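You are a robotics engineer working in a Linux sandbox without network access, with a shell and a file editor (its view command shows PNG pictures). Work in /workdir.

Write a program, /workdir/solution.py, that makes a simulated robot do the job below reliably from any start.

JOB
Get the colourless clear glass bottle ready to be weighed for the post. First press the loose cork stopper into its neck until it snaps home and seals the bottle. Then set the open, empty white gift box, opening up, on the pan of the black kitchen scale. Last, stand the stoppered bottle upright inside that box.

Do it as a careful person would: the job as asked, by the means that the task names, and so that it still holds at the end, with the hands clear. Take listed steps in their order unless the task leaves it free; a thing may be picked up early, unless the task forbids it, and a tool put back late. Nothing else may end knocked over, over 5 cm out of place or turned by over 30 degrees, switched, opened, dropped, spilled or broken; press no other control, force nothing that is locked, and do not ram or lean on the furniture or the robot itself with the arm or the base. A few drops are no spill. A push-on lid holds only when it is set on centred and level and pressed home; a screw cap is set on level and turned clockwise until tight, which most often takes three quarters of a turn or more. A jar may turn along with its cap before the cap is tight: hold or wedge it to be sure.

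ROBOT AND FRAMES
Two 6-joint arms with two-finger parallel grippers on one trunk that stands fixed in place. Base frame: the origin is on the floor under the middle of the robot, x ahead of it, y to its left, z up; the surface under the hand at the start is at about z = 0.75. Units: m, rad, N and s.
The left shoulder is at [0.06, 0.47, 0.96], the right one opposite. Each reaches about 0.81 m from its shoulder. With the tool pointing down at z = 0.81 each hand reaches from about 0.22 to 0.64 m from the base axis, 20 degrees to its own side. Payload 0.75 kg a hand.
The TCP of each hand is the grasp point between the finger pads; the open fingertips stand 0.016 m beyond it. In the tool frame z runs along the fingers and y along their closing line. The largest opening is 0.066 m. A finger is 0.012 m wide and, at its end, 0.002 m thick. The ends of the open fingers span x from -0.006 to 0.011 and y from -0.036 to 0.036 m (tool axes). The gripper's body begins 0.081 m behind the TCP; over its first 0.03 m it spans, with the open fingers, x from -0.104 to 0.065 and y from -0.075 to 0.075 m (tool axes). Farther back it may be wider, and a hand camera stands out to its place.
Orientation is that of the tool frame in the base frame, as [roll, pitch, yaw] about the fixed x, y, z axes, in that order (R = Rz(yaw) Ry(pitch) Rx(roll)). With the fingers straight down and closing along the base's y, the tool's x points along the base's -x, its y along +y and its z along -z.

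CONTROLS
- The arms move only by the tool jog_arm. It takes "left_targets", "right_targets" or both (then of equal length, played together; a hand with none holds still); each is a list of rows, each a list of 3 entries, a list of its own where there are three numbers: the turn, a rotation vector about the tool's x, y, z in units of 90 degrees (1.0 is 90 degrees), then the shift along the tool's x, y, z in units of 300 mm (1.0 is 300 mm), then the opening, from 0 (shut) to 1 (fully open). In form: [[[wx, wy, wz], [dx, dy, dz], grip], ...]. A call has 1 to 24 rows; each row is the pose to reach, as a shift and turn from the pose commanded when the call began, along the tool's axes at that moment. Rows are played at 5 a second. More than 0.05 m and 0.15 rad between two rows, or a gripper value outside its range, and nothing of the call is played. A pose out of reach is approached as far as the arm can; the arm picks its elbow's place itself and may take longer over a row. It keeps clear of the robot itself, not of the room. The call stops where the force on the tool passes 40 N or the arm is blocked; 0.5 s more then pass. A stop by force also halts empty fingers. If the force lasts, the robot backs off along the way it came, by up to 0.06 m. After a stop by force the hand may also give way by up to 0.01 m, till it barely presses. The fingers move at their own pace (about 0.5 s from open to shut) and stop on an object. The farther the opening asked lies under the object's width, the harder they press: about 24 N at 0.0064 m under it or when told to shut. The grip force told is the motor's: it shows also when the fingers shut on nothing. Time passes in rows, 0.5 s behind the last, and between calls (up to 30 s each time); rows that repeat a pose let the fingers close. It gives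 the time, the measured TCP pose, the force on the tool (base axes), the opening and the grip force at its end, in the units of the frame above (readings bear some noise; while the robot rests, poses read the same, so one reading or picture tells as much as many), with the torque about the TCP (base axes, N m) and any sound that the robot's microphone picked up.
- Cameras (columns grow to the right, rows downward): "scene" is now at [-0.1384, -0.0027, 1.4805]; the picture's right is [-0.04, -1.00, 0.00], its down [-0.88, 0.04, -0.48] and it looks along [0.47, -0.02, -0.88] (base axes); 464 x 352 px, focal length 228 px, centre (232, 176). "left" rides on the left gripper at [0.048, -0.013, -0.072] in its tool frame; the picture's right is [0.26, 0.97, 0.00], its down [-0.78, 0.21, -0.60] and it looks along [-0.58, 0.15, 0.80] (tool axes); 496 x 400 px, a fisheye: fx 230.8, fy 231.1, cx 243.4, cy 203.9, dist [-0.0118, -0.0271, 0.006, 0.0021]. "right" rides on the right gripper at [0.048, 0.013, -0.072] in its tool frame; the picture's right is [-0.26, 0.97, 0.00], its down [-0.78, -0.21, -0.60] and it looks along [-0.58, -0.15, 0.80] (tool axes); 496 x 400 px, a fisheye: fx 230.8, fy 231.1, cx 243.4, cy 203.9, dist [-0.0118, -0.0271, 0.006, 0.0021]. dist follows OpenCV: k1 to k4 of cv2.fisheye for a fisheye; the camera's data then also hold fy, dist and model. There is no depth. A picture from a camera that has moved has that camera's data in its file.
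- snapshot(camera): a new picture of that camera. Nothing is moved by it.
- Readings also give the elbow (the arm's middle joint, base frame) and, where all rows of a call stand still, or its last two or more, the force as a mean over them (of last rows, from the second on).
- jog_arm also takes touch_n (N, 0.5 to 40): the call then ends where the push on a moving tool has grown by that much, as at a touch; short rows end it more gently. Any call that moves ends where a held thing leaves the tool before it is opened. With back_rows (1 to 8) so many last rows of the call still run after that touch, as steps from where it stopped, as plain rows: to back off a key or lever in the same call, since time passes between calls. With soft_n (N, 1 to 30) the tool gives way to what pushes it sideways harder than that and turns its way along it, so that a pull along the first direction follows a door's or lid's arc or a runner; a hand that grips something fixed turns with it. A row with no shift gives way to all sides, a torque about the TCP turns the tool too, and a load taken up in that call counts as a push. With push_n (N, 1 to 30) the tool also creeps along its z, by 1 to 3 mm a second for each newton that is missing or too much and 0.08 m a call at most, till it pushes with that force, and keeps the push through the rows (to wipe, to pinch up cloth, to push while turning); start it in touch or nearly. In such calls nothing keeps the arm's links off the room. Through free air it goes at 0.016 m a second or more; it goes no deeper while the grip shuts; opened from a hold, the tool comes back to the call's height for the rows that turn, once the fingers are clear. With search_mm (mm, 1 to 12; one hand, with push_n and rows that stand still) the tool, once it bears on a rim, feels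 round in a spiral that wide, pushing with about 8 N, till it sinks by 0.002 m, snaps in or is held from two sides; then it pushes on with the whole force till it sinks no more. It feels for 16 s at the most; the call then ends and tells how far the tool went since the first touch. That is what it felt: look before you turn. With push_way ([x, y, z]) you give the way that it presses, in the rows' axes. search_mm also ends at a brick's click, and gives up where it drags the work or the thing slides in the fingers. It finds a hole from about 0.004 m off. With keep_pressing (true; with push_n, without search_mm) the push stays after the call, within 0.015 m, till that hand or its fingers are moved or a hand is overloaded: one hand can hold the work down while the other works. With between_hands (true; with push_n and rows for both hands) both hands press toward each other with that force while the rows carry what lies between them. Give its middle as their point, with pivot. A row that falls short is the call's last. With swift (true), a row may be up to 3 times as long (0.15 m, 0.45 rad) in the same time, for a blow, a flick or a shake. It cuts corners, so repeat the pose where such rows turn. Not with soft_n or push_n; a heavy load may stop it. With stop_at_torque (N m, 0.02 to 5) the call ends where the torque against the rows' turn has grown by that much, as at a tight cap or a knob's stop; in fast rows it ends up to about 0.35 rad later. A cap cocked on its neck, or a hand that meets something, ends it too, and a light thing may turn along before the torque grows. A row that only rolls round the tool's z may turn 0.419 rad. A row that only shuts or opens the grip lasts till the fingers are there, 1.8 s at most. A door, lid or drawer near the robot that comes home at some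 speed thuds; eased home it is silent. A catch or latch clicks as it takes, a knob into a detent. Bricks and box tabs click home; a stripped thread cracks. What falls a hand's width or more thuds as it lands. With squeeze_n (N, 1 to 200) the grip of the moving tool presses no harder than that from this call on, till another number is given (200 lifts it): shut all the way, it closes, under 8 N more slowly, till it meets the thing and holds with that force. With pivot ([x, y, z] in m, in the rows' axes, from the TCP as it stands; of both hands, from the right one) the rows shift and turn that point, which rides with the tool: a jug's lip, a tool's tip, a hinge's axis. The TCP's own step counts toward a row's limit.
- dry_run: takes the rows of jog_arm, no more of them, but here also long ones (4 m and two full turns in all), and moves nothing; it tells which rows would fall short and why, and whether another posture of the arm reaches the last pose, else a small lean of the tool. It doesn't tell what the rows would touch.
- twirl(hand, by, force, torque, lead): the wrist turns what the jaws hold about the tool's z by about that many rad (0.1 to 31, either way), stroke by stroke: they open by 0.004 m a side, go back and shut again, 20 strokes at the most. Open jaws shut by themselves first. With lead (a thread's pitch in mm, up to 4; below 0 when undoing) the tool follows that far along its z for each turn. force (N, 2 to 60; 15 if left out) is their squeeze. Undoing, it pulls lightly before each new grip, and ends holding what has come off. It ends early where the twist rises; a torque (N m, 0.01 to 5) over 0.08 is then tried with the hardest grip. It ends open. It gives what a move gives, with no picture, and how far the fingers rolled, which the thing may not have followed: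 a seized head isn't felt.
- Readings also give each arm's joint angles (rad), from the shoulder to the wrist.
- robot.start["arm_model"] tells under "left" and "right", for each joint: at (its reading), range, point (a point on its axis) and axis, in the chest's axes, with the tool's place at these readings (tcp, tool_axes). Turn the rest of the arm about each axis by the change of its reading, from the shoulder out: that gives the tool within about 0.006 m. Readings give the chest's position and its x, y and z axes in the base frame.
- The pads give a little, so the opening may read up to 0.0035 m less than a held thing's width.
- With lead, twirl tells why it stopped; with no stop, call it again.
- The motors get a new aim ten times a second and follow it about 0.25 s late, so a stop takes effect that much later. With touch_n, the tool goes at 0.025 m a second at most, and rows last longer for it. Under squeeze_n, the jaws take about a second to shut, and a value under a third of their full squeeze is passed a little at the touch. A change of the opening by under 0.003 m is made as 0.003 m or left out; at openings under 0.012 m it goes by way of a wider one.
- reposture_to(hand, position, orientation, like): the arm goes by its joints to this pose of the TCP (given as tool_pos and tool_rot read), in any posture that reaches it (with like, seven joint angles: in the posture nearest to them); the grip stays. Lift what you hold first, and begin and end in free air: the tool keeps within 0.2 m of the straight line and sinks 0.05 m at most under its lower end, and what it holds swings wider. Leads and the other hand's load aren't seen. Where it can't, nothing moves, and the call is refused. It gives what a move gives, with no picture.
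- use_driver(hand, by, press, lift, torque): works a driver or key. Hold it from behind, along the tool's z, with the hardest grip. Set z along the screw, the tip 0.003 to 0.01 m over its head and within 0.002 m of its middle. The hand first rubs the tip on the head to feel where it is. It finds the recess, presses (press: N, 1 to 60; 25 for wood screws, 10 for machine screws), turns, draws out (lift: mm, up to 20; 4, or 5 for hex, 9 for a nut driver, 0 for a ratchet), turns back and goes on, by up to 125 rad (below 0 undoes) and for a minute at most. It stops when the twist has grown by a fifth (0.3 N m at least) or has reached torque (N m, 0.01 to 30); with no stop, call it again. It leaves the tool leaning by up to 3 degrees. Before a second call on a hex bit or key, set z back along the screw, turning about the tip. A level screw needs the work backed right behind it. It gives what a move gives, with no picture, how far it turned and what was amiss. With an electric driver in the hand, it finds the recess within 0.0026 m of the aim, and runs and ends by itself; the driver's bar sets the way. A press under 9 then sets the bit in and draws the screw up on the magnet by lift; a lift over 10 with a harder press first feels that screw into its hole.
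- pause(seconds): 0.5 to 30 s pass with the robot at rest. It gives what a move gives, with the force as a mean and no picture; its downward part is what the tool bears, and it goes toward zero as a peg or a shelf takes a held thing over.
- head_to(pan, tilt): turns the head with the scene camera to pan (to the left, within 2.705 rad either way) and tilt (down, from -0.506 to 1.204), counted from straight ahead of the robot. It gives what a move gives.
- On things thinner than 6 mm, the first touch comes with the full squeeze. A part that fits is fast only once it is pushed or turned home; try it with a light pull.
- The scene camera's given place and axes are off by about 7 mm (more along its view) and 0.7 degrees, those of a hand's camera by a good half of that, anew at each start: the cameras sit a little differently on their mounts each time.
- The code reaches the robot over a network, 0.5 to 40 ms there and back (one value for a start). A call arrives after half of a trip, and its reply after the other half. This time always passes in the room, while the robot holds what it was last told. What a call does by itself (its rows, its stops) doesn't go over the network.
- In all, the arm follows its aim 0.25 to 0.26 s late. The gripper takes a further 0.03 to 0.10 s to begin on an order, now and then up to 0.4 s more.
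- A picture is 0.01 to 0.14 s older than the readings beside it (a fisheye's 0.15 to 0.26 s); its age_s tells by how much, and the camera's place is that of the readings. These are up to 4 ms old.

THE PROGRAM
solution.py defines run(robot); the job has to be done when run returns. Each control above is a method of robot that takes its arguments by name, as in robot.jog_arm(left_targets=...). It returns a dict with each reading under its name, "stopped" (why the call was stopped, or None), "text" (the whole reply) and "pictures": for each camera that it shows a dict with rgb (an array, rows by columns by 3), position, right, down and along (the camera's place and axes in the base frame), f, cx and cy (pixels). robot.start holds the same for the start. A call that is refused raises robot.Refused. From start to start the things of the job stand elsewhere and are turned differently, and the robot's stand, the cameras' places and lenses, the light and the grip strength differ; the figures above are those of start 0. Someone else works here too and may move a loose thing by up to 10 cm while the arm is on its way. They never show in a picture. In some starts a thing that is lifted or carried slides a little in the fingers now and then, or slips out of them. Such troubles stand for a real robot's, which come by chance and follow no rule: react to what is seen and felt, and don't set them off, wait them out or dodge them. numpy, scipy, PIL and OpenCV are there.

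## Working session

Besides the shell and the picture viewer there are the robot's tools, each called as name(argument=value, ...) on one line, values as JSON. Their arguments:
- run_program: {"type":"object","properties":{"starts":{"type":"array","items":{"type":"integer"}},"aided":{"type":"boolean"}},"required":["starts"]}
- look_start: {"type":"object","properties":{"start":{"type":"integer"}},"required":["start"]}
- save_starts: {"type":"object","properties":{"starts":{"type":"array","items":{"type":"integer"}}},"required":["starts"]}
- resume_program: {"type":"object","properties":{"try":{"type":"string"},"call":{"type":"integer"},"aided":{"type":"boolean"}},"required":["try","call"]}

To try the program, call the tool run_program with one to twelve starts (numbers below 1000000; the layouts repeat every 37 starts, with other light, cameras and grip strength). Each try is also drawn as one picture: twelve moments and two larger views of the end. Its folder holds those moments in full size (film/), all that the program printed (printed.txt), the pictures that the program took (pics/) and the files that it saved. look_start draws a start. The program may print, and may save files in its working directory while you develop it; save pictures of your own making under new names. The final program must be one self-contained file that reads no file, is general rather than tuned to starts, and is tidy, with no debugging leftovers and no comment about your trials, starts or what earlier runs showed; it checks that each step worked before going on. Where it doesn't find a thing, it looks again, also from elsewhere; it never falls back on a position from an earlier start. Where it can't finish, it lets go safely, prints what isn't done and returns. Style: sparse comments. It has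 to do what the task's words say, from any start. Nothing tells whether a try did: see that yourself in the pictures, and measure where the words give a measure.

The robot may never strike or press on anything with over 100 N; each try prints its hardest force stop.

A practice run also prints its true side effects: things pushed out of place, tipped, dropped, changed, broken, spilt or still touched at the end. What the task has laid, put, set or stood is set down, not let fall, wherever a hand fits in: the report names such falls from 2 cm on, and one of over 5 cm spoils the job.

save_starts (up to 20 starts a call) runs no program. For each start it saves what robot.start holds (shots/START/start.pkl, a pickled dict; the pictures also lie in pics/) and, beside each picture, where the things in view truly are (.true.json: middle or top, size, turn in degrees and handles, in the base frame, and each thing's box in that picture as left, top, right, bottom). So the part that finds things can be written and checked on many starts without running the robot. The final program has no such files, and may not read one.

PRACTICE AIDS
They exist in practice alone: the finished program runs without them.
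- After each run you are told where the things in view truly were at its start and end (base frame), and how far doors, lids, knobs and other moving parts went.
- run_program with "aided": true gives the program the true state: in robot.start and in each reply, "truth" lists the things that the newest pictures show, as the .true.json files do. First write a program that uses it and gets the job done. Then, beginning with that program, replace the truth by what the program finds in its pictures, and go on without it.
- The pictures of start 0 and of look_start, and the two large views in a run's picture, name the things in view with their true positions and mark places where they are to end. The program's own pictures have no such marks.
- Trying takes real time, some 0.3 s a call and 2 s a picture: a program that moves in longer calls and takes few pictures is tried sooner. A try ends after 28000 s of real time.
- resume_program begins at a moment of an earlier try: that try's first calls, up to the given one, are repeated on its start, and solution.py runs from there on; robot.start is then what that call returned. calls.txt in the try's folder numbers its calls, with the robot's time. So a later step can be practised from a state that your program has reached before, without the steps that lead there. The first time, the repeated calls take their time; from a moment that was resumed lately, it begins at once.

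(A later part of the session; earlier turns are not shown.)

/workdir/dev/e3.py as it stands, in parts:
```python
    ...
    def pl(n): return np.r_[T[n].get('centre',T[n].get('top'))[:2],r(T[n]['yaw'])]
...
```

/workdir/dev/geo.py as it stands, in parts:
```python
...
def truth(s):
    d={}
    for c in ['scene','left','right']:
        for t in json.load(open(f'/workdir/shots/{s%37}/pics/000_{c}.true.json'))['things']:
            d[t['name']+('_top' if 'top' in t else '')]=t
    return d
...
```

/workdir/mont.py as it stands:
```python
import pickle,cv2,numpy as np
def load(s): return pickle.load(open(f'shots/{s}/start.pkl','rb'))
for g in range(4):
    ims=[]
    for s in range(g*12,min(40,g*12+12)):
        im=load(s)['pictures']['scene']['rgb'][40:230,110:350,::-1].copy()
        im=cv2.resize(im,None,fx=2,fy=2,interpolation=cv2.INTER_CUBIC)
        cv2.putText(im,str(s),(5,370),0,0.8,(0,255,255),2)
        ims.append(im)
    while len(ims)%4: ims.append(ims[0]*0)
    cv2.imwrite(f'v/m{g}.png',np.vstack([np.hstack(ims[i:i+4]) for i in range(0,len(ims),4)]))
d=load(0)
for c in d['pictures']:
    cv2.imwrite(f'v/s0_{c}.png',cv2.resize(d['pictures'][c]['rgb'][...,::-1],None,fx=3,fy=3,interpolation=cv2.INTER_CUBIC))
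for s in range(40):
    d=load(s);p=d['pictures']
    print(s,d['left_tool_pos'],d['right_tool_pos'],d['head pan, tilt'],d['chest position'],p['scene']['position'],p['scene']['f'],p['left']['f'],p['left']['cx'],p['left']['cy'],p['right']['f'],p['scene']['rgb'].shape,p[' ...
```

```bash
cd /workdir; cat dev/e3.py dev/wrap.py dev/mont.py dev/geo.py dev/tplan.py
```

```text
def run(robot):
    rig=Rig(robot); r=np.radians
    rig.reading=robot.head_to(pan=0.0,tilt=0.95)
    tall=[(0.4,0,0.6,1.03)]
    rig.calibrate(rig.survey(tall))
    T=DEV.T
    def pl(n): return np.r_[T[n].get('centre',T[n].get('top'))[:2],r(T[n]['yaw'])]
    CK,BO,BX='clear gift bottle stopper','clear gift bottle','gift box'
    def st(h,tag,look=False):
        if look: rig.look(h if look is True else look)
        note(tag,'tcp',rig.tool(h)[:3,3],'lead',np.round((rig.commanded[h]-rig.read_pose(h))[:3,3]*1e3,1),np.round(np.degrees(turn_vector(rig.commanded[h][:3,:3]@rig.read_pose(h)[:3,:3].T)),1),'F',rig.reading[h+'_contact_force'],rig.width(h),rig.reading[h+'_gripper_force'],*([(T[n]['centre'],T[n]['tilt']) for n in (CK,BO,BX)] if look else []))
    h='left'; tilt=r(20)
    for aside in (-40,40,0):
        b=pl(BO); rig.travel(h,hand_pose(at_height(b,1.08),outward(h,b)+r(aside),r(30)),bottle_posts(b)); st(h,'neck',True)
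    c=pl(CK); b=pl(BO)
    hd=max(outward(h,c)+r(np.arange(-60,61,10)),key=lambda a:min(0.04,clearance(h,hand_pose(at_height(c,.7735),a,tilt),bottle_posts(b)))-0.002*abs(a-outward(h,c)))
    G=lambda dz:hand_pose(at_height(pl(CK),.7735+dz),hd,tilt,depth=-0.006)
    rig.travel(h,G(0.1),bottle_posts(b)); st(h,'cork10',True)
    rig.settle(h,G(0.035)); rig.rest(h); st(h,'cork3',True)
    rig.settle(h,G(0),0.01); rig.rest(h); st(h,'cork0',True)
    rig.grip(h,0,squeeze_n=20); rig.rest(h); st(h,'held',True)
    rig.glide(h,shifted(rig.tool(h),0.1*Z),hold=2); st(h,'lifted',True)
    b=pl(BO); H=lambda dz,aside=0:hand_pose(at_height(b,1.027+0.0235+dz),outward(h,b)+aside,tilt,depth=-0.006)
    o='right'; d=turn_z(outward(o,b))[:,0]
    rig.travel(o,hand_pose(at_height(b,1.07)-0.12*d,outward(o,b),r(35)),bottle_posts(b)); rig.look(o)
    rig.travel(h,H(0.05),bottle_posts(b)); st(h,'hover5',True)
    rig.settle(h,H(0.025)); rig.rest(h); st(h,'hover25',True); rig.look(o)
    P=H(0.008); off=np.array(OFF[round(pl(BX)[0],3)])*1e-3
    for _ in range(2):
        rig.settle(h,P,0.01,0.0008); rig.rest(h); st(h,'hover',True)
        P=shifted(P,np.r_[(pl(BO)-pl(CK))[:2]+off+(rig.tool(h)-P)[:2,3],0])
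    rig.settle(h,P,0.01,0.0008); rig.rest(h); st(h,'hover',True); rig.look(o)
    def push(P,n,lim):
        z0=None
        for i in range(n):
            Q=P.copy(); Q[2,3]=rig.tool(h)[2,3]-0.0025; rig.glide(h,Q); st(h,'down',i%3==2)
            lead=(rig.commanded[h]-rig.read_pose(h))[2,3]
            if rig.reading[h+'_contact_force'][2]>lim or lead<-0.035 or 'click' in rig.reading['text']: break
    push(P,20,18); rig.look(o); st(h,'in',True)
    for _ in range(3):
        if (rig.commanded[h]-rig.read_pose(h))[2,3]>-0.002: break
        rig.play(h,straight(rig.commanded[h],rig.read_pose(h),0.01)); st(h,'relax')
    rig.grip(h,FULL_OPENING); st(h,'open',True)
    rig.glide(h,shifted(rig.tool(h),0.045*Z),hold=2); st(h,'up',True); rig.look(o)
    b=pl(BO); top=T[CK]['foot_top_z'][1]
    for t in range(0,50,5):
        P=hand_pose(at_height(b,top+0.025),outward(h,b),r(t),depth=-0.016)
        if clearance(h,P,[])>0: break
    note('tilt',t); rig.glide(h,P); rig.grip(h,0.008,squeeze_n=200); P=shifted(P,-0.017*Z); rig.settle(h,P,0.01); rig.rest(h); st(h,'prepress',True)
    push(P,22,32); st(h,'pressed',o)
    rig.play(h,straight(rig.commanded[h],rig.read_pose(h),0.01)); st(h,'relax')
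    rig.glide(h,shifted(rig.tool(h),0.03*Z)); rig.grip(h,FULL_OPENING); st(h,'after',True); rig.look(o)
    b=pl(BO)
    for k in HANDS: rig.park(k,bottle_posts(b))
    rig.look('scene')
    h,g,way=plan_box(pl(BX),pl('kitchen scale pan_top'),b); x0=pl(BX); note(h,g[:3,2],np.array(way))
    rig.travel(h,shifted(g,0.08*Z),bottle_posts(b)); st(h,'box8',True)
    if np.abs(pl(BX)-x0).max()>0.003:
        rig.park(h,bottle_posts(b)); h,g,way=plan_box(pl(BX),pl('kitchen scale pan_top'),b); x0=pl(BX); rig.travel(h,shifted(g,0.08*Z),bottle_posts(b))
    rig.opening[h]=PINCH_OPENING; rig.settle(h,shifted(g,0.04*Z)); rig.settle(h,g,0.01); rig.rest(h); st(h,'box0',True)
    rig.grip(h,0,squeeze_n=10); st(h,'boxheld',True)
    for p in way: rig.glide(h,carried(g,x0,p,BOX_LIFT),0.015,hold=1); st(h,'carry',True)
    P=carried(g,x0,way[-1],0.028); rig.settle(h,P,0.01); push(P,7,15)
    rig.grip(h,PINCH_OPENING); rig.glide(h,shifted(rig.tool(h),0.07*Z)); rig.grip(h,FULL_OPENING,squeeze_n=200); st(h,'boxset',True)
    rig.park(h,bottle_posts(b)); rig.look('scene'); b=pl(BO); x=pl(BX)
    h,g,end=plan_bottle(b,x,0.09,box_posts(x,.768)); note(h,g[:3,2],b,end,x); o=OTHER[h]
    back=-0.06*g[:3,2]
    rig.travel(h,shifted(g,back),bottle_posts(b)); st(h,'bot6',True)
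    if np.abs(pl(BO)-b).max()>0.003:
        b=pl(BO); rig.park(h,bottle_posts(b)); h,g,end=plan_bottle(b,x,0.09,box_posts(x,.768)); back=-0.06*g[:3,2]; rig.travel(h,shifted(g,back),bottle_posts(b))
    rig.settle(h,g,0.01); rig.rest(h); st(h,'bot0',True); rig.grip(h,0); st(h,'botheld',True)
    for dz in (0.01,0.02,0.02,0.09,0.09): rig.glide(h,shifted(g,dz*Z),0.01,hold=1); st(h,'lift',True)
    rig.look('scene'); rig.look(o)
    rig.settle(h,carried(g,b,end,0.09),0.012); rig.rest(h); st(h,'over',True); rig.look('scene'); rig.look(o)
    P=carried(g,b,end,0.032); rig.settle(h,P,0.008); st(h,'low',True); push(P,10,25)
    rig.play(h,straight(rig.commanded[h],rig.read_pose(h),0.01)); st(h,'relax',True)
    rig.grip(h,FULL_OPENING); st(h,'open',True)
    rig.glide(h,shifted(rig.tool(h),-0.06*rig.tool(h)[:3,2]),0.01,hold=2); st(h,'back',True)
    rig.park(h,bottle_posts(x,.768)); rig.look(h); rig.look('scene')
OFF={0.536:(0,0),0.439:(2,0),0.5:(0,3.5)}


import pickle, traceback, time
class Proxy:
    def __init__(s,robot):
        s.r=robot; s.start=robot.start; s.Refused=robot.Refused; s.log=[('start',{},robot.start)]; s.f=open('dev.txt','w'); s.T={}; s.note(robot.start)
    def note(s,o):
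        for t in o.get('truth',[]): s.T[t['name']+('_top' if 'top' in t else '')]=t
    def say(s,*a): print(f'[{len(s.log)-1}]',*[np.round(x,4).tolist() if isinstance(x,(np.ndarray,float)) else x for x in a],file=s.f,flush=True)
    def __getattr__(s,name):
        def f(**k):
            o=getattr(s.r,name)(**k); s.log.append((name,k,o)); s.note(o)
            ex=[l for l in o['text'].split('\n') if not l.startswith(('left_','right_','chest','head','clock','taken')) and 'joints allow' not in l]
            if ex or o['stopped']: s.say('>>',ex,o['stopped'])
            return o
        return f
_run=run
def run(robot):
    global DEV
    DEV=Proxy(robot)
    c0=calibrate
    def cal(v,t):
        t0=time.time(); r=c0(v,t); pickle.dump(r[0].__dict__,open('cal.pkl','wb')); DEV.say('calibrated',r[1],time.time()-t0); return r
    globals()['calibrate']=cal
    try: _run(DEV)
    except Exception: traceback.print_exc()
    finally: pickle.dump(DEV.log,open('log.pkl','wb'))
def note(*a): DEV.say(*a)
import sys,cv2,numpy as np,glob,os
# usage: mont.py out cols scale files...
out,cols,sc=sys.argv[1],int(sys.argv[2]),float(sys.argv[3])
ims=[]
for f in sys.argv[4:]:
    im=cv2.imread(f); c=np.zeros((400,496,3),np.uint8); c[:im.shape[0],:im.shape[1]]=im[:400,:496]
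    c=cv2.resize(c,None,fx=sc,fy=sc,interpolation=cv2.INTER_CUBIC if sc>1 else cv2.INTER_AREA)
    cv2.putText(c,f.split('/')[1][:3]+':'+os.path.basename(f)[:-4],(2,14),0,0.5,(0,255,255),1); ims.append(c)
while len(ims)%cols: ims.append(ims[0]*0)
cv2.imwrite(out,np.vstack([np.hstack(ims[i:i+cols]) for i in range(0,len(ims),cols)]))
import numpy as np, cv2, pickle, json
from scipy.spatial.transform import Rotation as Rot
def rv(v): return Rot.from_rotvec(v).as_matrix()
def lg(R): return Rot.from_matrix(R).as_rotvec()
class Cam:
    def __init__(s,p):
        s.rgb=p['rgb']; s.p=np.array(p['position'],float)
        s.R=Rot.from_matrix(np.array([p['right'],p['down'],p['along']],float).T).as_matrix()
        s.f=np.array([p['f'],p.get('fy',p['f'])]); s.c=np.array([p['cx'],p['cy']])-0.5; s.k=p.get('dist')
    def pc(s,X):
        if s.k is None: return X[...,:2]/X[...,2:]*s.f+s.c
        r=np.hypot(X[...,0],X[...,1])+1e-12; t=np.arctan2(r,X[...,2]); k=s.k; t2=t*t
        d=t*(1+t2*(k[0]+t2*(k[1]+t2*(k[2]+t2*k[3]))))
        return X[...,:2]*(d/r)[...,None]*s.f+s.c
    def proj(s,X): return s.pc((np.asarray(X)-s.p)@s.R)
    def bear(s,uv):
        m=(np.asarray(uv,float)-s.c)/s.f
        if s.k is None:
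            v=np.concatenate([m,np.ones_like(m[...,:1])],-1); return v/np.linalg.norm(v,axis=-1,keepdims=True)
        d=np.linalg.norm(m,axis=-1)+1e-12; t=d.copy(); k=s.k
        for _ in range(12):
            t2=t*t; t=d/(1+t2*(k[0]+t2*(k[1]+t2*(k[2]+t2*k[3]))))
        return np.concatenate([m*(np.sin(t)/d)[...,None],np.cos(t)[...,None]],-1)
def truth(s):
    d={}
    for c in ['scene','left','right']:
        for t in json.load(open(f'/workdir/shots/{s%37}/pics/000_{c}.true.json'))['things']:
            d[t['name']+('_top' if 'top' in t else '')]=t
    return d
def world(s):
    "R,t base->world (world = base of layout 0)"
    t=truth(s)['kitchen scale pan_top']; R=rv([0,0,np.radians(-90-t['yaw'])])
    return R,np.array([0.318,-0.13,0.768])-R@np.array(t['top'])
sift=cv2.SIFT_create(2500,contrastThreshold=0.015)
def feats(rgb):
    g=cv2.cvtColor(rgb,cv2.COLOR_RGB2GRAY); g=cv2.resize(g,None,fx=2,fy=2,interpolation=cv2.INTER_CUBIC)
    k,d=sift.detectAndCompute(g,None)
    uv=(np.array([x.pt for x in k])-0.25+0.5)/2-0.5; sz=np.array([x.size for x in k])/2
    d=np.sqrt(d/d.sum(1,keepdims=True)).astype(np.float32)
    ok=sz<12
    return uv[ok],d[ok]
import sys,time; sys.path.insert(0,'dev')
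from geo import truth
exec(open('solution.py').read())
np.set_printoptions(precision=2,suppress=True,linewidth=200)
print([round(clearance('left',survey_pose('left',s),[(0.4,0,1,1.04)]),3) for s in SURVEY])
for s in range(37):
    T=truth(s); pl=lambda n:np.r_[T[n].get('centre',T[n].get('top'))[:2],np.radians(T[n]['yaw'])]
    t=time.time(); a=plan_box(pl('gift box'),pl('kitchen scale pan_top'),pl('clear gift bottle')); x=a[2][-1] if a else pl('kitchen scale pan_top')
    b=plan_bottle(pl('clear gift bottle'),x,0.09,[]); tl=lambda g:round(np.degrees(np.arccos(-g[2,2])))
    print(s,a and (a[0],tl(a[1]),round(np.degrees(off_square(x[2])))),b and (b[0],tl(b[1]),round(np.degrees(off_square(b[2][2]-x[2])))),round(time.time()-t,1),end=' | ')
```

```bash
cd /workdir; ls runs/005_start12/pics | grep png | tr '\n' ' '; python3 dev/mont.py v/m.png 4 0.8 $(ls runs/005_start12/pics/*.png | head -18 | tail -16)
```

```text
000_left.png 000_right.png 000_scene.png 007_left.png 009_left.png 012_left.png 016_left.png 020_left.png 023_left.png 025_left.png 028_right.png 030_right.png 033_right.png 037_right.png 041_right.png 044_right.png 046_right.png 047_scene.png 050_left.png 052_left.png 055_left.png 057_left.png 061_left.png 070_left.png 073_left.png 076_left.png 078_right.png 081_left.png 086_left.png 087_right.png 096_left.png 104_left.png 112_left.png 113_right.png 118_left.png 122_left.png 126_left.png 131_left.png 134_right.png 135_left.png 138_left.png 140_left.png 141_right.png 
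```

View /workdir/v/m.png

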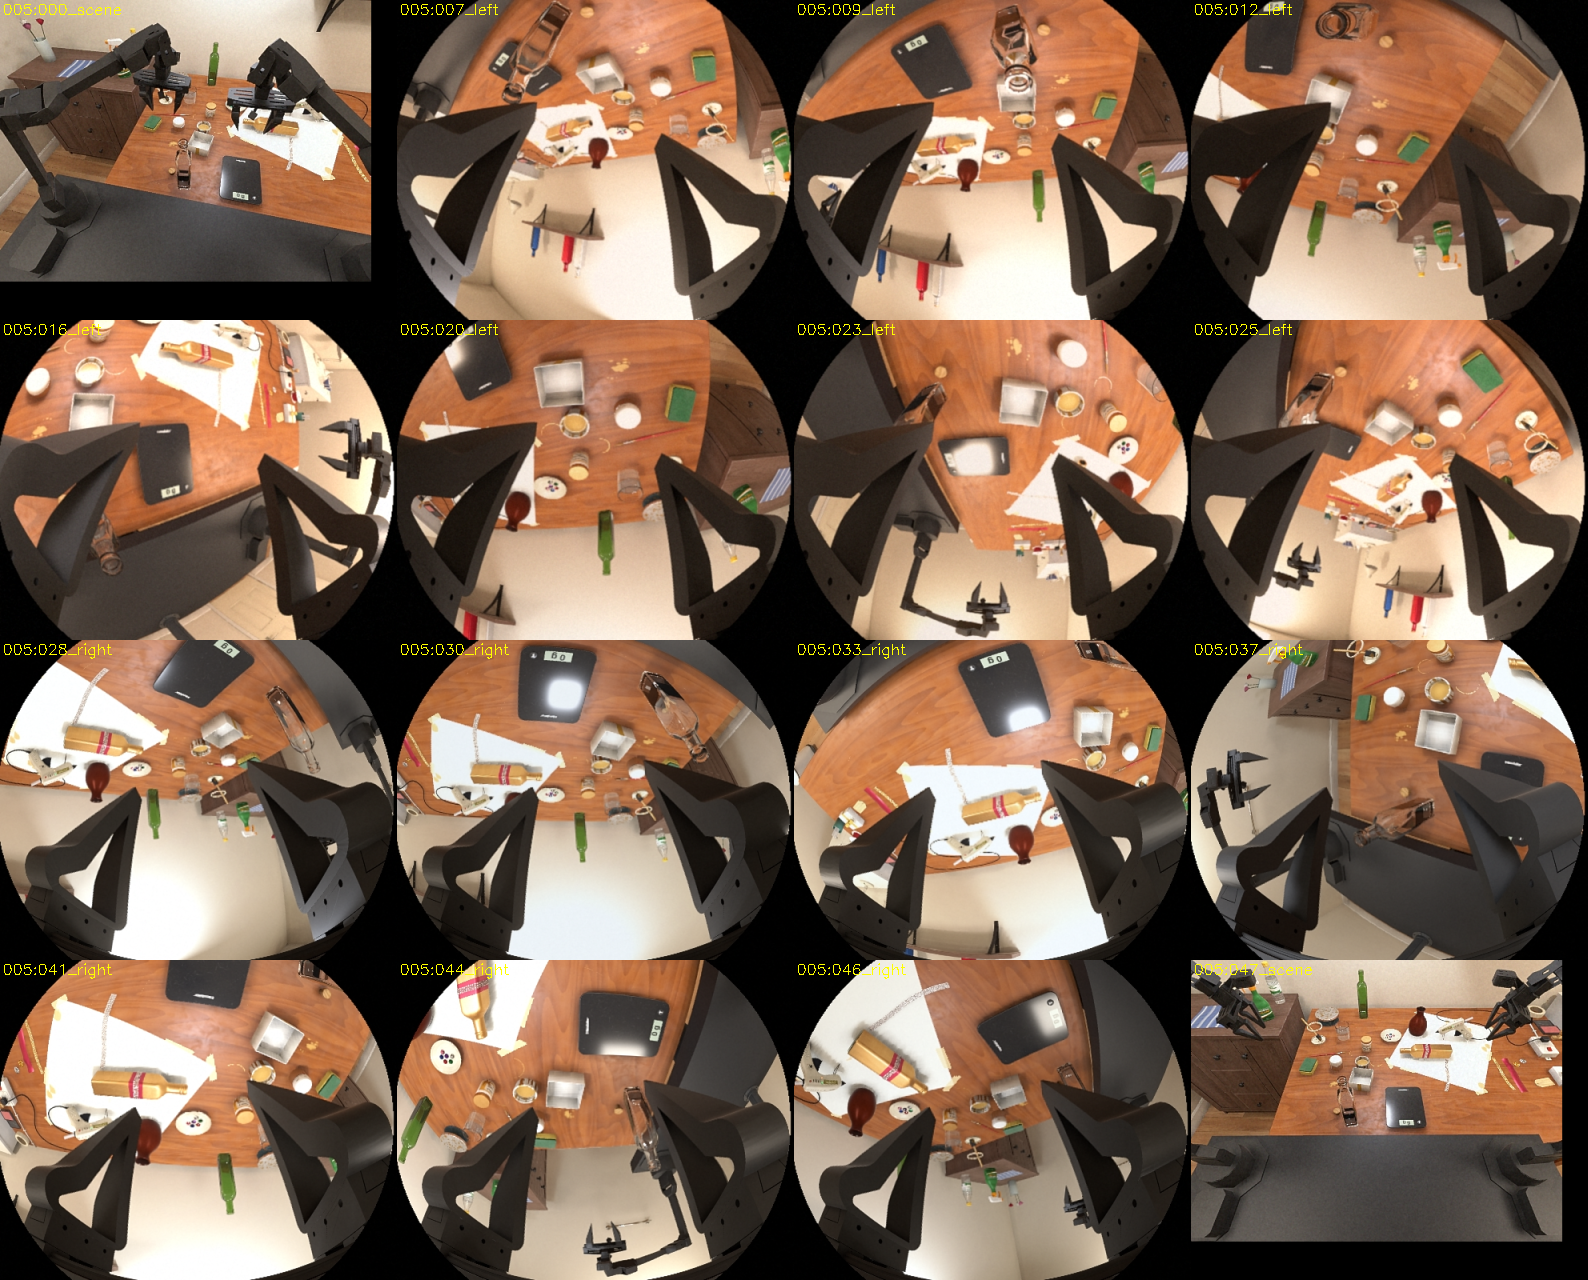

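```bash
cd /workdir; R=runs/005_start12/pics; python3 dev/mont.py v/m.png 3 1 $R/050_left.png $R/055_left.png $R/057_left.png $R/061_left.png $R/081_left.png $R/086_left.png $R/087_right.png $R/112_left.png $R/113_right.png
```

```text
(no output)
```

View /workdir/v/m.png

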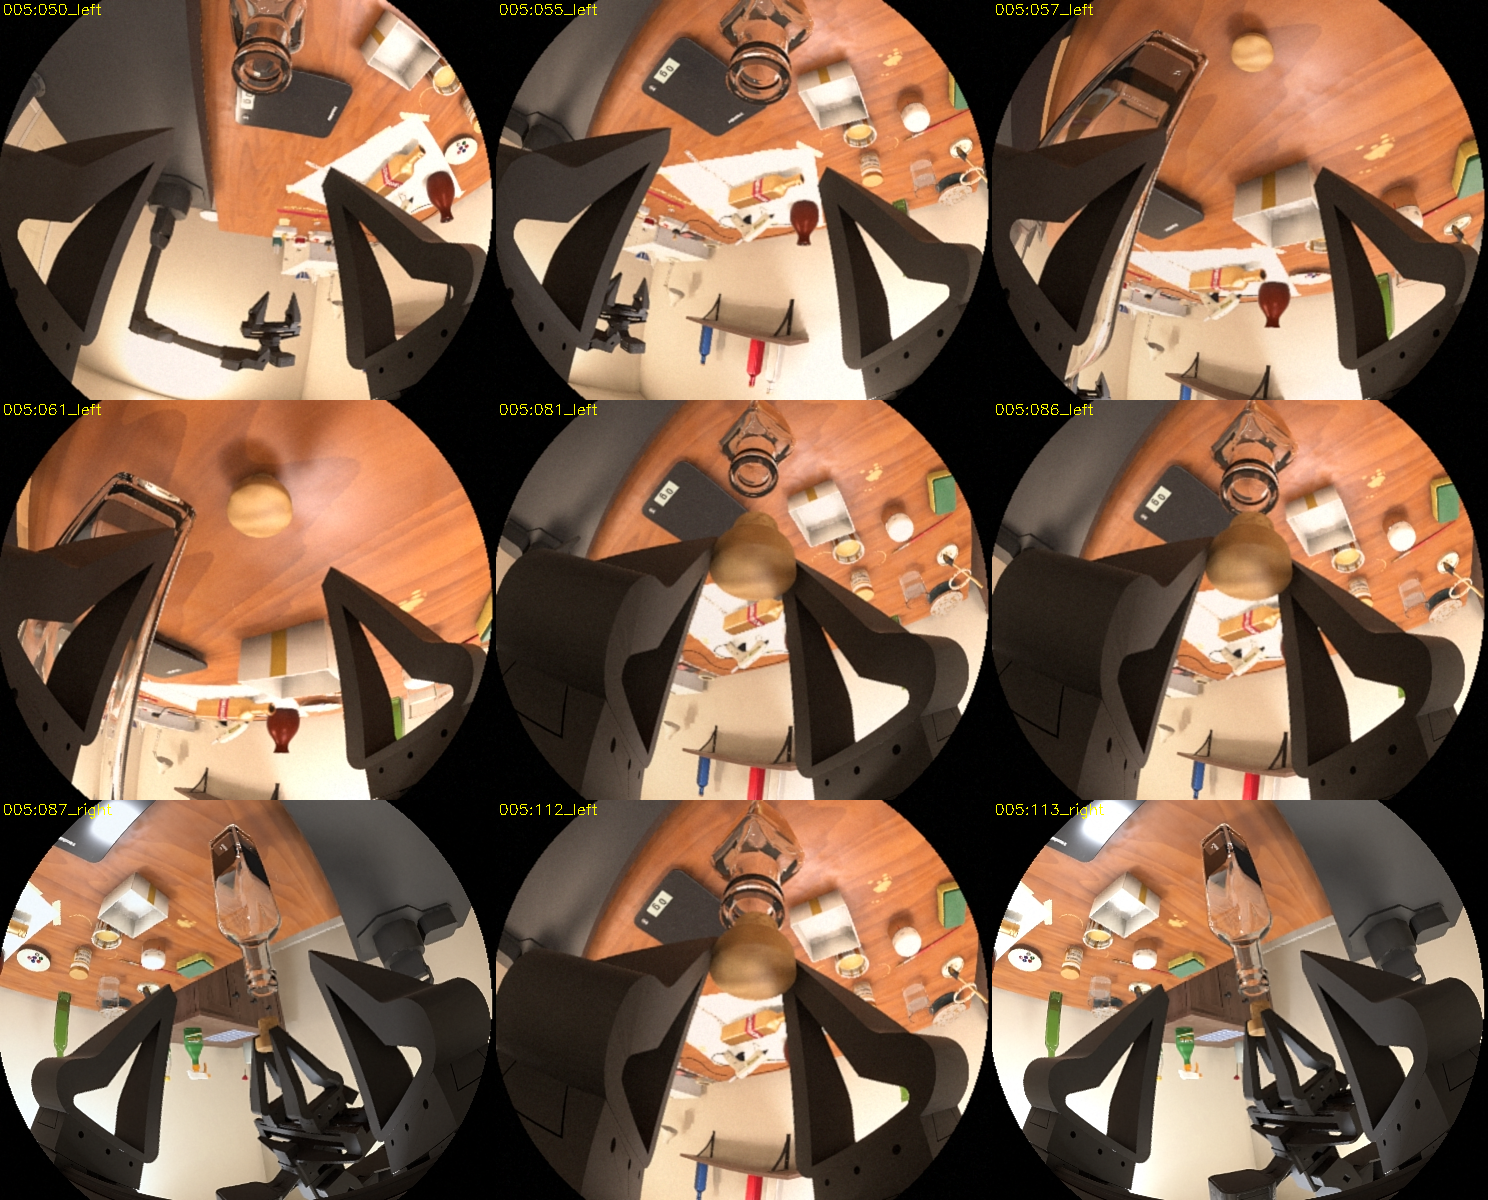

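```bash
cd /workdir; cat dev/jl.py; python3 dev/jl.py runs/005_start12 left 88 122 | cut -c1-200; grep -E "hover|down|in |held" runs/005_start12/dev.txt | cut -c1-260 | head -20
```

```text
import sys,pickle; sys.path.insert(0,'dev')
exec(open('src/10_geometry.py').read())
np.set_printoptions(precision=1,suppress=True,linewidth=200,formatter={'float':lambda x:f'{x:6.1f}'})
def series(run,h):
    L=pickle.load(open(f'runs/{run}/log.pkl','rb'))
    rp=lambda o:make_pose(Rotation.from_euler('xyz',o[h+'_tool_rot']).as_matrix(),o[h+'_tool_pos'])
    C=rp(L[0][2]); out=[]
    for i,(n,k,o) in enumerate(L):
        if h+'_targets' not in k: continue
        w,d,g=k[h+'_targets'][-1]; C=C@make_pose(turn(np.array(w)*np.pi/2),np.array(d)*.3)
        if o['stopped']: C=rp(o)
        out.append((i,inverse(h,C),inverse(h,rp(o)),C,rp(o)))
    return out
if __name__=='__main__':
    S=series(sys.argv[1],sys.argv[2]); a,b=int(sys.argv[3]),int(sys.argv[4])
    for p,s in zip(S,S[1:]):
        if a<=s[0]<=b: print(s[0],'dcmd',(s[1]-p[1])*1e3,'dq',(s[2]-p[2])*1e3,'lead',(s[1]-s[2])*1e3)
[58] held tcp [0.3194, 0.1691, 0.779] lead [1.0, -1.5, 3.5] [-0.4, -0.6, 0.0] F [-3.8, 3.3, -0.5] 0.0284 19.5 ([0.32, 0.17, 0.765], 0) ([0.282, 0.102, 0.888], 0) ([0.5, 0.069, 0.776], 0)
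[64] hover5 tcp [0.2812, 0.1035, 1.1079] lead [1.0, -1.7, -0.9] [-0.0, 0.2, -0.0] F [-4.3, 6.5, -4.5] 0.0284 19.7 ([0.283, 0.106, 1.095], 1) ([0.282, 0.102, 0.888], 0) ([0.5, 0.069, 0.776], 0)
[69] hover25 tcp [0.2824, 0.1017, 1.0809] lead [1.0, 0.7, -4.2] [0.7, 0.6, 0.0] F [1.2, -1.6, 2.9] 0.0284 19.9 ([0.284, 0.104, 1.068], 1) ([0.282, 0.102, 0.888], 0) ([0.5, 0.069, 0.776], 0)
[78] hover tcp [0.2824, 0.1025, 1.0639] lead [-0.9, -1.0, -1.0] [0.2, 0.6, 0.3] F [-0.2, 1.9, -0.7] 0.0284 19.5 ([0.284, 0.104, 1.051], 1) ([0.282, 0.102, 0.888], 0) ([0.5, 0.069, 0.776], 0)
[85] hover tcp [0.2803, 0.104, 1.0642] lead [-0.0, 1.2, 11.7] [-1.4, -0.7, 0.3] F [1.7, -3.8, -5.2] 0.0284 19.0 ([0.282, 0.106, 1.051], 0) ([0.282, 0.102, 0.888], 0) ([0.5, 0.069, 0.776], 0)
[93] hover tcp [0.2797, 0.1036, 1.0661] lead [-1.5, 0.0, 0.1] [0.1, 0.6, -0.1] F [2.3, -2.2, 1.2] 0.0284 19.5 ([0.281, 0.106, 1.053], 1) ([0.282, 0.102, 0.888], 0) ([0.5, 0.069, 0.776], 0)
[95] down tcp [0.2786, 0.1039, 1.0657] lead [0.2, -0.4, -2.0] [0.1, 0.6, -0.1] F [-1.9, 2.4, -0.8] 0.0284 19.8
[96] down tcp [0.2795, 0.1046, 1.0654] lead [1.0, -1.5, -4.2] [0.0, 0.6, -0.0] F [-2.1, 2.8, 2.0] 0.0284 19.3
[98] down tcp [0.2802, 0.1033, 1.0646] lead [1.0, -1.3, -6.0] [0.4, 0.4, 0.0] F [-1.1, -0.5, 4.2] 0.0284 19.3 ([0.282, 0.105, 1.051], 0) ([0.282, 0.102, 0.888], 0) ([0.5, 0.069, 0.776], 0)
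[99] down tcp [0.2812, 0.1039, 1.0634] lead [-0.0, -1.7, -7.2] [0.4, 0.3, 0.2] F [0.9, -1.3, 6.9] 0.0284 19.9
[100] down tcp [0.2805, 0.1029, 1.06] lead [-0.3, -1.1, -6.3] [0.5, 0.6, -0.2] F [1.3, -1.0, 6.4] 0.0284 19.2
[102] down tcp [0.2791, 0.1031, 1.0568] lead [0.8, -0.6, -5.6] [0.4, 0.4, -0.0] F [0.7, -3.2, 6.6] 0.0284 19.7 ([0.28, 0.105, 1.043], 0) ([0.282, 0.102, 0.888], 0) ([0.5, 0.069, 0.776], 0)
[103] down tcp [0.2799, 0.1032, 1.0548] lead [1.1, -0.3, -6.1] [0.6, 0.3, 0.2] F [1.1, -3.5, 7.6] 0.0284 19.6
[104] down tcp [0.281, 0.1027, 1.0549] lead [0.4, 0.4, -8.7] [0.8, 0.6, -0.0] F [3.3, -3.8, 11.6] 0.0284 19.4
[106] down tcp [0.2803, 0.1024, 1.052] lead [0.3, 1.4, -8.3] [1.0, 1.0, 0.1] F [-0.2, -1.8, 6.5] 0.0282 18.5 ([0.282, 0.106, 1.041], 15) ([0.282, 0.104, 0.889], 1) ([0.5, 0.069, 0.776], 0)
[107] down tcp [0.28, 0.1033, 1.0508] lead [0.6, 1.5, -9.6] [1.1, 1.1, 0.3] F [1.5, -3.3, 7.7] 0.0281 18.0
[108] down tcp [0.2801, 0.1047, 1.0479] lead [0.8, 0.3, -9.3] [0.8, 0.9, 0.5] F [0.3, -3.2, 9.7] 0.0281 17.8
[110] down tcp [0.2805, 0.1036, 1.0462] lead [0.5, 0.2, -10.1] [1.0, 0.8, 0.1] F [0.7, -2.8, 12.2] 0.0269 19.3 ([0.282, 0.108, 1.038], 31) ([0.282, 0.107, 0.889], 2) ([0.5, 0.069, 0.776], 0)
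[111] down tcp [0.2811, 0.1021, 1.0455] lead [-0.4, 1.5, -12.0] [1.5, 1.0, -0.2] F [3.5, -5.3, 14.8] 0.0269 18.8
[112] down tcp [0.2808, 0.1022, 1.0454] lead [-1.0, 2.7, -14.4] [1.9, 1.4, -0.1] F [6.0, -9.9, 18.6] 0.0269 19.4Traceback (most recent call last):
  File "/workdir/dev/jl.py", line 15, in <module>
    S=series(sys.argv[1],sys.argv[2]); a,b=int(sys.argv[3]),int(sys.argv[4])
  File "/workdir/dev/jl.py", line 5, in series
    L=pickle.load(open(f'runs/{run}/log.pkl','rb'))
                  ~~~~^^^^^^^^^^^^^^^^^^^^^^^^^^^^
FileNotFoundError: [Errno 2] No such file or directory: 'runs/runs/005_start12/log.pkl'
```

```bash
cd /workdir; python3 dev/jl.py 005_start12 left 70 103 | cut -c1-200
```

```text
71 dcmd [   0.5    0.5   52.1   -2.6  -51.0    4.8] dq [   0.7   -0.2   52.3   -0.6  -47.2    1.2] lead [   4.6    9.7   -0.7   -6.2    3.0    7.8]
72 dcmd [  -0.2    0.2    0.3   -1.9   -3.9    3.4] dq [   0.9    1.1    0.1   -2.4    0.1    9.2] lead [   3.5    8.8   -0.6   -5.7   -1.0    2.1]
73 dcmd [  -1.1   -0.9    0.2    0.4   -4.1   -5.7] dq [  -0.1   -1.0    1.5   -3.4   -1.8   -3.4] lead [   2.5    8.8   -1.9   -1.9   -3.3   -0.3]
74 dcmd [  -1.0    0.0   -1.3    3.9   -2.3   -2.4] dq [   0.4    1.1   -0.5    4.3   -8.5   -0.9] lead [   1.1    7.8   -2.7   -2.4    2.9   -1.8]
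75 dcmd [  -1.4   -1.0   -0.8   -0.4    6.2   -1.5] dq [  -0.6   -0.1    0.1    1.6    1.0    0.6] lead [   0.2    6.8   -3.6   -4.4    8.1   -3.9]
76 dcmd [  -0.8   -1.0   -0.9   -2.1    5.2   -2.1] dq [   0.8   -0.5    1.2   -2.6    5.3    1.5] lead [  -1.3    6.4   -5.8   -3.9    8.0   -7.5]
77 dcmd [   0.0    0.0    0.0   -0.0    0.0    0.0] dq [  -0.1   -0.4    0.9    0.0   -0.4   -0.1] lead [  -1.2    6.8   -6.7   -3.9    8.4   -7.5]
79 dcmd [  -2.5   -9.5    8.4    0.9   -1.6   -4.6] dq [  -1.6    0.6   -0.9    0.6    1.3   -1.8] lead [  -2.2   -3.3    2.6   -3.7    5.5  -10.3]
80 dcmd [  -0.9  -10.1    9.2    0.3   -2.8   -2.9] dq [  -4.0   -0.0   12.7    3.0   -0.2  -15.4] lead [   0.9  -13.3   -0.9   -6.4    2.9    2.2]
81 dcmd [   3.2   -9.7   -3.9   -2.9   -2.5   12.7] dq [   1.6   -5.5   -0.8   -4.5   -0.3   13.6] lead [   2.5  -17.6   -3.9   -4.9    0.8    1.3]
82 dcmd [   1.5   -4.4   -2.9    1.7   -2.3   -1.0] dq [   1.2   -1.6   -1.1    0.8   -1.2    0.9] lead [   2.9  -20.3   -5.7   -3.9   -0.4   -0.6]
83 dcmd [   0.3   -2.8   -1.7    1.0   -1.1   -2.0] dq [  -0.1   -1.5   -0.1    1.2   -1.3   -0.5] lead [   3.4  -21.6   -7.2   -4.1   -0.2   -2.0]
84 dcmd [   0.0   -0.0    0.0   -0.0    0.0   -0.0] dq [   1.3   -1.1    0.8   -2.6   -1.7    2.3] lead [   2.1  -20.5   -8.1   -1.5    1.5   -4.3]
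86 dcmd [  -1.9    1.0   -3.8    2.9    2.1   -4.8] dq [  -0.1   -3.0   -1.1    2.6   -0.1   -6.7] lead [   0.3  -16.4  -10.8   -1.2    3.7   -2.5]
87 dcmd [  -1.6    3.9   -2.6    0.1    2.2    1.9] dq [   0.2    0.6   -3.7    2.9    0.2    0.0] lead [  -1.5  -13.1   -9.6   -4.0    5.7   -0.6]
88 dcmd [  -1.8    3.3    1.2   -2.8    2.0    1.8] dq [  -0.8    0.4   -8.1   -4.9   10.8    5.4] lead [  -2.5  -10.2   -0.3   -1.8   -3.1   -4.3]
89 dcmd [  -1.1    2.9    9.3    2.2   -8.8   -3.6] dq [  -0.4   -0.8    9.2    1.3  -13.3   -0.4] lead [  -3.2   -6.5   -0.2   -0.9    1.5   -7.4]
90 dcmd [  -0.6    3.8    0.0    0.9    4.6   -3.2] dq [  -0.1   -0.4    1.8    0.0   -1.4   -0.1] lead [  -3.7   -2.2   -2.0   -0.0    7.4  -10.6]
91 dcmd [  -0.5    4.3   -1.9    0.8    6.0   -3.1] dq [  -5.3   -0.1    0.4    9.9    3.5  -17.3] lead [   1.1    2.2   -4.3   -9.1    9.9    3.6]
92 dcmd [  -0.0   -0.0   -0.0    0.0    0.0   -0.0] dq [   0.0    0.6   -0.6   -0.1    1.0    0.0] lead [   1.1    1.6   -3.6   -9.1    8.9    3.6]
95 dcmd [   4.7    4.0    2.8   -8.9   -3.0   14.1] dq [   0.9    0.1    0.4   -6.5    3.7    9.7] lead [   4.9    5.5   -1.2  -11.5    2.3    8.1]
96 dcmd [   3.9    3.9    3.7   -2.5   -8.0    4.6] dq [   3.6   -0.4    1.4   -2.2   -0.9    6.1] lead [   5.2    9.8    1.0  -11.8   -4.8    6.6]
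97 dcmd [   0.3    4.4    3.2   -0.4   -8.2   -1.4] dq [   4.1    2.5    0.6   -9.8   -7.3    4.2] lead [   1.4   11.7    3.6   -2.4   -5.8    1.0]
99 dcmd [  -3.8    2.0    5.0    9.4   -3.5   -5.8] dq [   0.2    2.8   -0.1    5.8    1.7    1.6] lead [  -2.7   11.0    8.8    1.3  -10.9   -6.4]
100 dcmd [  -4.0   -0.5    9.1    3.6   -9.2   -7.3] dq [  -7.3   -0.5   12.9   10.8  -16.7  -18.9] lead [   0.6   11.0    5.0   -5.9   -3.5    5.2]
101 dcmd [   3.1    0.5    7.0   -7.0   -3.8   11.6] dq [   1.1    1.2    7.9   -8.7   -2.9   13.0] lead [   2.6   10.2    4.2   -4.2   -4.3    3.9]
103 dcmd [   2.0   -0.2    9.2    1.6  -11.5   -1.3] dq [   3.1   -1.0    8.9   -3.5  -11.8    4.7] lead [   1.5   11.0    4.4    0.8   -4.0   -2.2]
```

```bash
cd /workdir
python3 - <<'E'
import sys; sys.path.insert(0,'dev')
from geo import truth
import numpy as np
for s in range(37):
    T=truth(s); pl=lambda n:(*T[n].get('centre',T[n].get('top'))[:2],T[n]['yaw']) if n in T else None
    c,b=pl('clear gift bottle stopper'),pl('clear gift bottle')
    print(s,'c',c and c[:2],'b',b,'x',pl('gift box'),'s',pl('kitchen scale pan_top'))
T=truth(0)
for n,t in T.items(): print(n,t.get('centre',t.get('top')),t.get('size'))
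E
```

```text
0 c (0.27, 0.17) b (0.271, 0.09, 35.0) x (0.415, 0.035, 92.0) s (0.318, -0.13, -90.0)
1 c (0.27, 0.17) b (0.344, 0.121, -26.0) x (0.42, 0.01, -90.0) s (0.318, -0.13, -90.0)
2 c (0.37, 0.17) b (0.296, 0.019, 123.0) x (0.536, 0.063, -119.0) s (0.418, -0.13, -90.0)
3 c (0.32, 0.22) b (0.313, 0.062, 18.0) x (0.488, 0.078, -10.0) s (0.368, -0.08, -90.0)
4 c (0.27, 0.17) b (0.258, 0.101, -65.0) x (0.46, 0.093, 9.0) s (0.318, -0.13, -90.0)
5 c (0.32, 0.22) b (0.227, 0.058, -77.0) x (0.474, 0.112, 166.0) s (0.368, -0.08, -90.0)
6 c (0.32, 0.17) b (0.393, 0.171, -45.0) x (0.434, 0.033, -17.0) s (0.368, -0.13, -90.0)
7 c (0.32, 0.17) b (0.403, 0.152, 168.0) x (0.432, 0.023, 176.0) s (0.368, -0.13, -90.0)
8 c (0.37, 0.17) b (0.372, 0.073, -99.0) x (0.491, 0.072, 90.0) s (0.418, -0.13, -90.0)
9 c (0.32, 0.17) b (0.397, 0.131, -91.0) x (0.476, 0.029, 101.0) s (0.368, -0.13, -90.0)
10 c (0.32, 0.17) b (0.388, 0.091, 170.0) x (0.505, 0.087, 8.0) s (0.368, -0.13, -90.0)
11 c (0.37, 0.17) b (0.437, 0.136, 171.0) x (0.505, 0.03, -170.0) s (0.418, -0.13, -90.0)
12 c (0.32, 0.17) b (0.281, 0.107, 98.0) x (0.5, 0.069, -99.0) s (0.368, -0.13, -90.0)
13 c (0.32, 0.17) b (0.311, 0.052, 81.0) x (0.441, 0.106, -120.0) s (0.368, -0.13, -90.0)
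14 c (0.32, 0.22) b (0.271, 0.096, 168.0) x (0.476, 0.092, 93.0) s (0.368, -0.08, -90.0)
15 c (0.32, 0.22) b (0.235, 0.073, -165.0) x (0.464, 0.123, 45.0) s (0.368, -0.08, -90.0)
16 c (0.37, 0.12) b (0.265, 0.031, 118.0) x (0.529, 0.004, 136.0) s (0.418, -0.18, -90.0)
17 c (0.37, 0.17) b (0.29, 0.0, 7.0) x (0.537, 0.05, -11.0) s (0.418, -0.13, -90.0)
18 c (0.32, 0.12) b (0.325, -0.037, 86.0) x (0.474, 0.081, 106.0) s (0.368, -0.18, -90.0)
19 c (0.37, 0.22) b (0.346, 0.084, 38.0) x (0.53, 0.161, -113.0) s (0.418, -0.08, -90.0)
20 c (0.32, 0.17) b (0.244, 0.057, -148.0) x (0.514, 0.074, 3.0) s (0.368, -0.13, -90.0)
21 c (0.32, 0.17) b (0.294, 0.028, -28.0) x (0.439, 0.044, 4.0) s (0.368, -0.13, -90.0)
22 c (0.32, 0.22) b (0.246, 0.181, -86.0) x (0.468, 0.126, -65.0) s (0.368, -0.08, -90.0)
23 c (0.37, 0.22) b (0.269, 0.146, 71.0) x (0.5, 0.168, -180.0) s (0.418, -0.08, -90.0)
24 c (0.32, 0.22) b (0.348, 0.072, 91.0) x (0.501, 0.108, -108.0) s (0.368, -0.08, -90.0)
25 c (0.32, 0.22) b (0.242, 0.15, 172.0) x (0.472, 0.177, 148.0) s (0.368, -0.08, -90.0)
26 c (0.37, 0.22) b (0.355, 0.07, -48.0) x (0.536, 0.194, -106.0) s (0.418, -0.08, -90.0)
27 c (0.27, 0.22) b (0.233, 0.087, 7.0) x (0.412, 0.092, 155.0) s (0.318, -0.08, -90.0)
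28 c (0.37, 0.17) b (0.314, 0.077, 96.0) x (0.516, 0.04, 76.0) s (0.418, -0.13, -90.0)
29 c (0.32, 0.22) b (0.352, 0.152, 162.0) x (0.463, 0.14, 174.0) s (0.368, -0.08, -90.0)
30 c (0.32, 0.17) b (0.245, 0.174, 23.0) x (0.476, 0.05, 78.0) s (0.368, -0.13, -90.0)
31 c (0.32, 0.17) b (0.331, 0.098, 142.0) x (0.478, 0.092, 59.0) s (0.368, -0.13, -90.0)
32 c (0.32, 0.12) b (0.299, 0.009, 179.0) x (0.507, -0.01, -5.0) s (0.368, -0.18, -90.0)
33 c None b (0.379, 0.057, 103.0) x (0.589, -0.073, -109.0) s (0.38, -0.14, -135.0)
34 c (0.32, 0.22) b (0.391, 0.233, -167.0) x (0.443, 0.126, -91.0) s (0.368, -0.08, -90.0)
35 c (0.37, 0.17) b (0.256, 0.067, -36.0) x (0.53, 0.141, -162.0) s (0.418, -0.13, -90.0)
36 c (0.37, 0.12) b (0.442, 0.07, 89.0) x (0.52, -0.04, -90.0) s (0.418, -0.18, -90.0)
clear gift bottle [0.271, 0.09, 0.888] [0.058, 0.058, 0.277]
gift box [0.415, 0.035, 0.776] [0.101, 0.101, 0.052]
kitchen scale pan_top [0.318, -0.13, 0.768] [0.146, 0.14]
gift box_top [0.415, 0.035, 0.754] [0.094, 0.094]
clear gift bottle stopper [0.27, 0.17, 0.764] [0.03, 0.03, 0.029]
kitchen scale [0.3, -0.13, 0.759] [0.17, 0.22, 0.018]
kitchen scale tare button [0.214, -0.185, 0.769] None
dial [0.56, 0.205, 0.798] None
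kitchen timer [0.56, 0.205, 0.767] [0.062, 0.062, 0.034]
```

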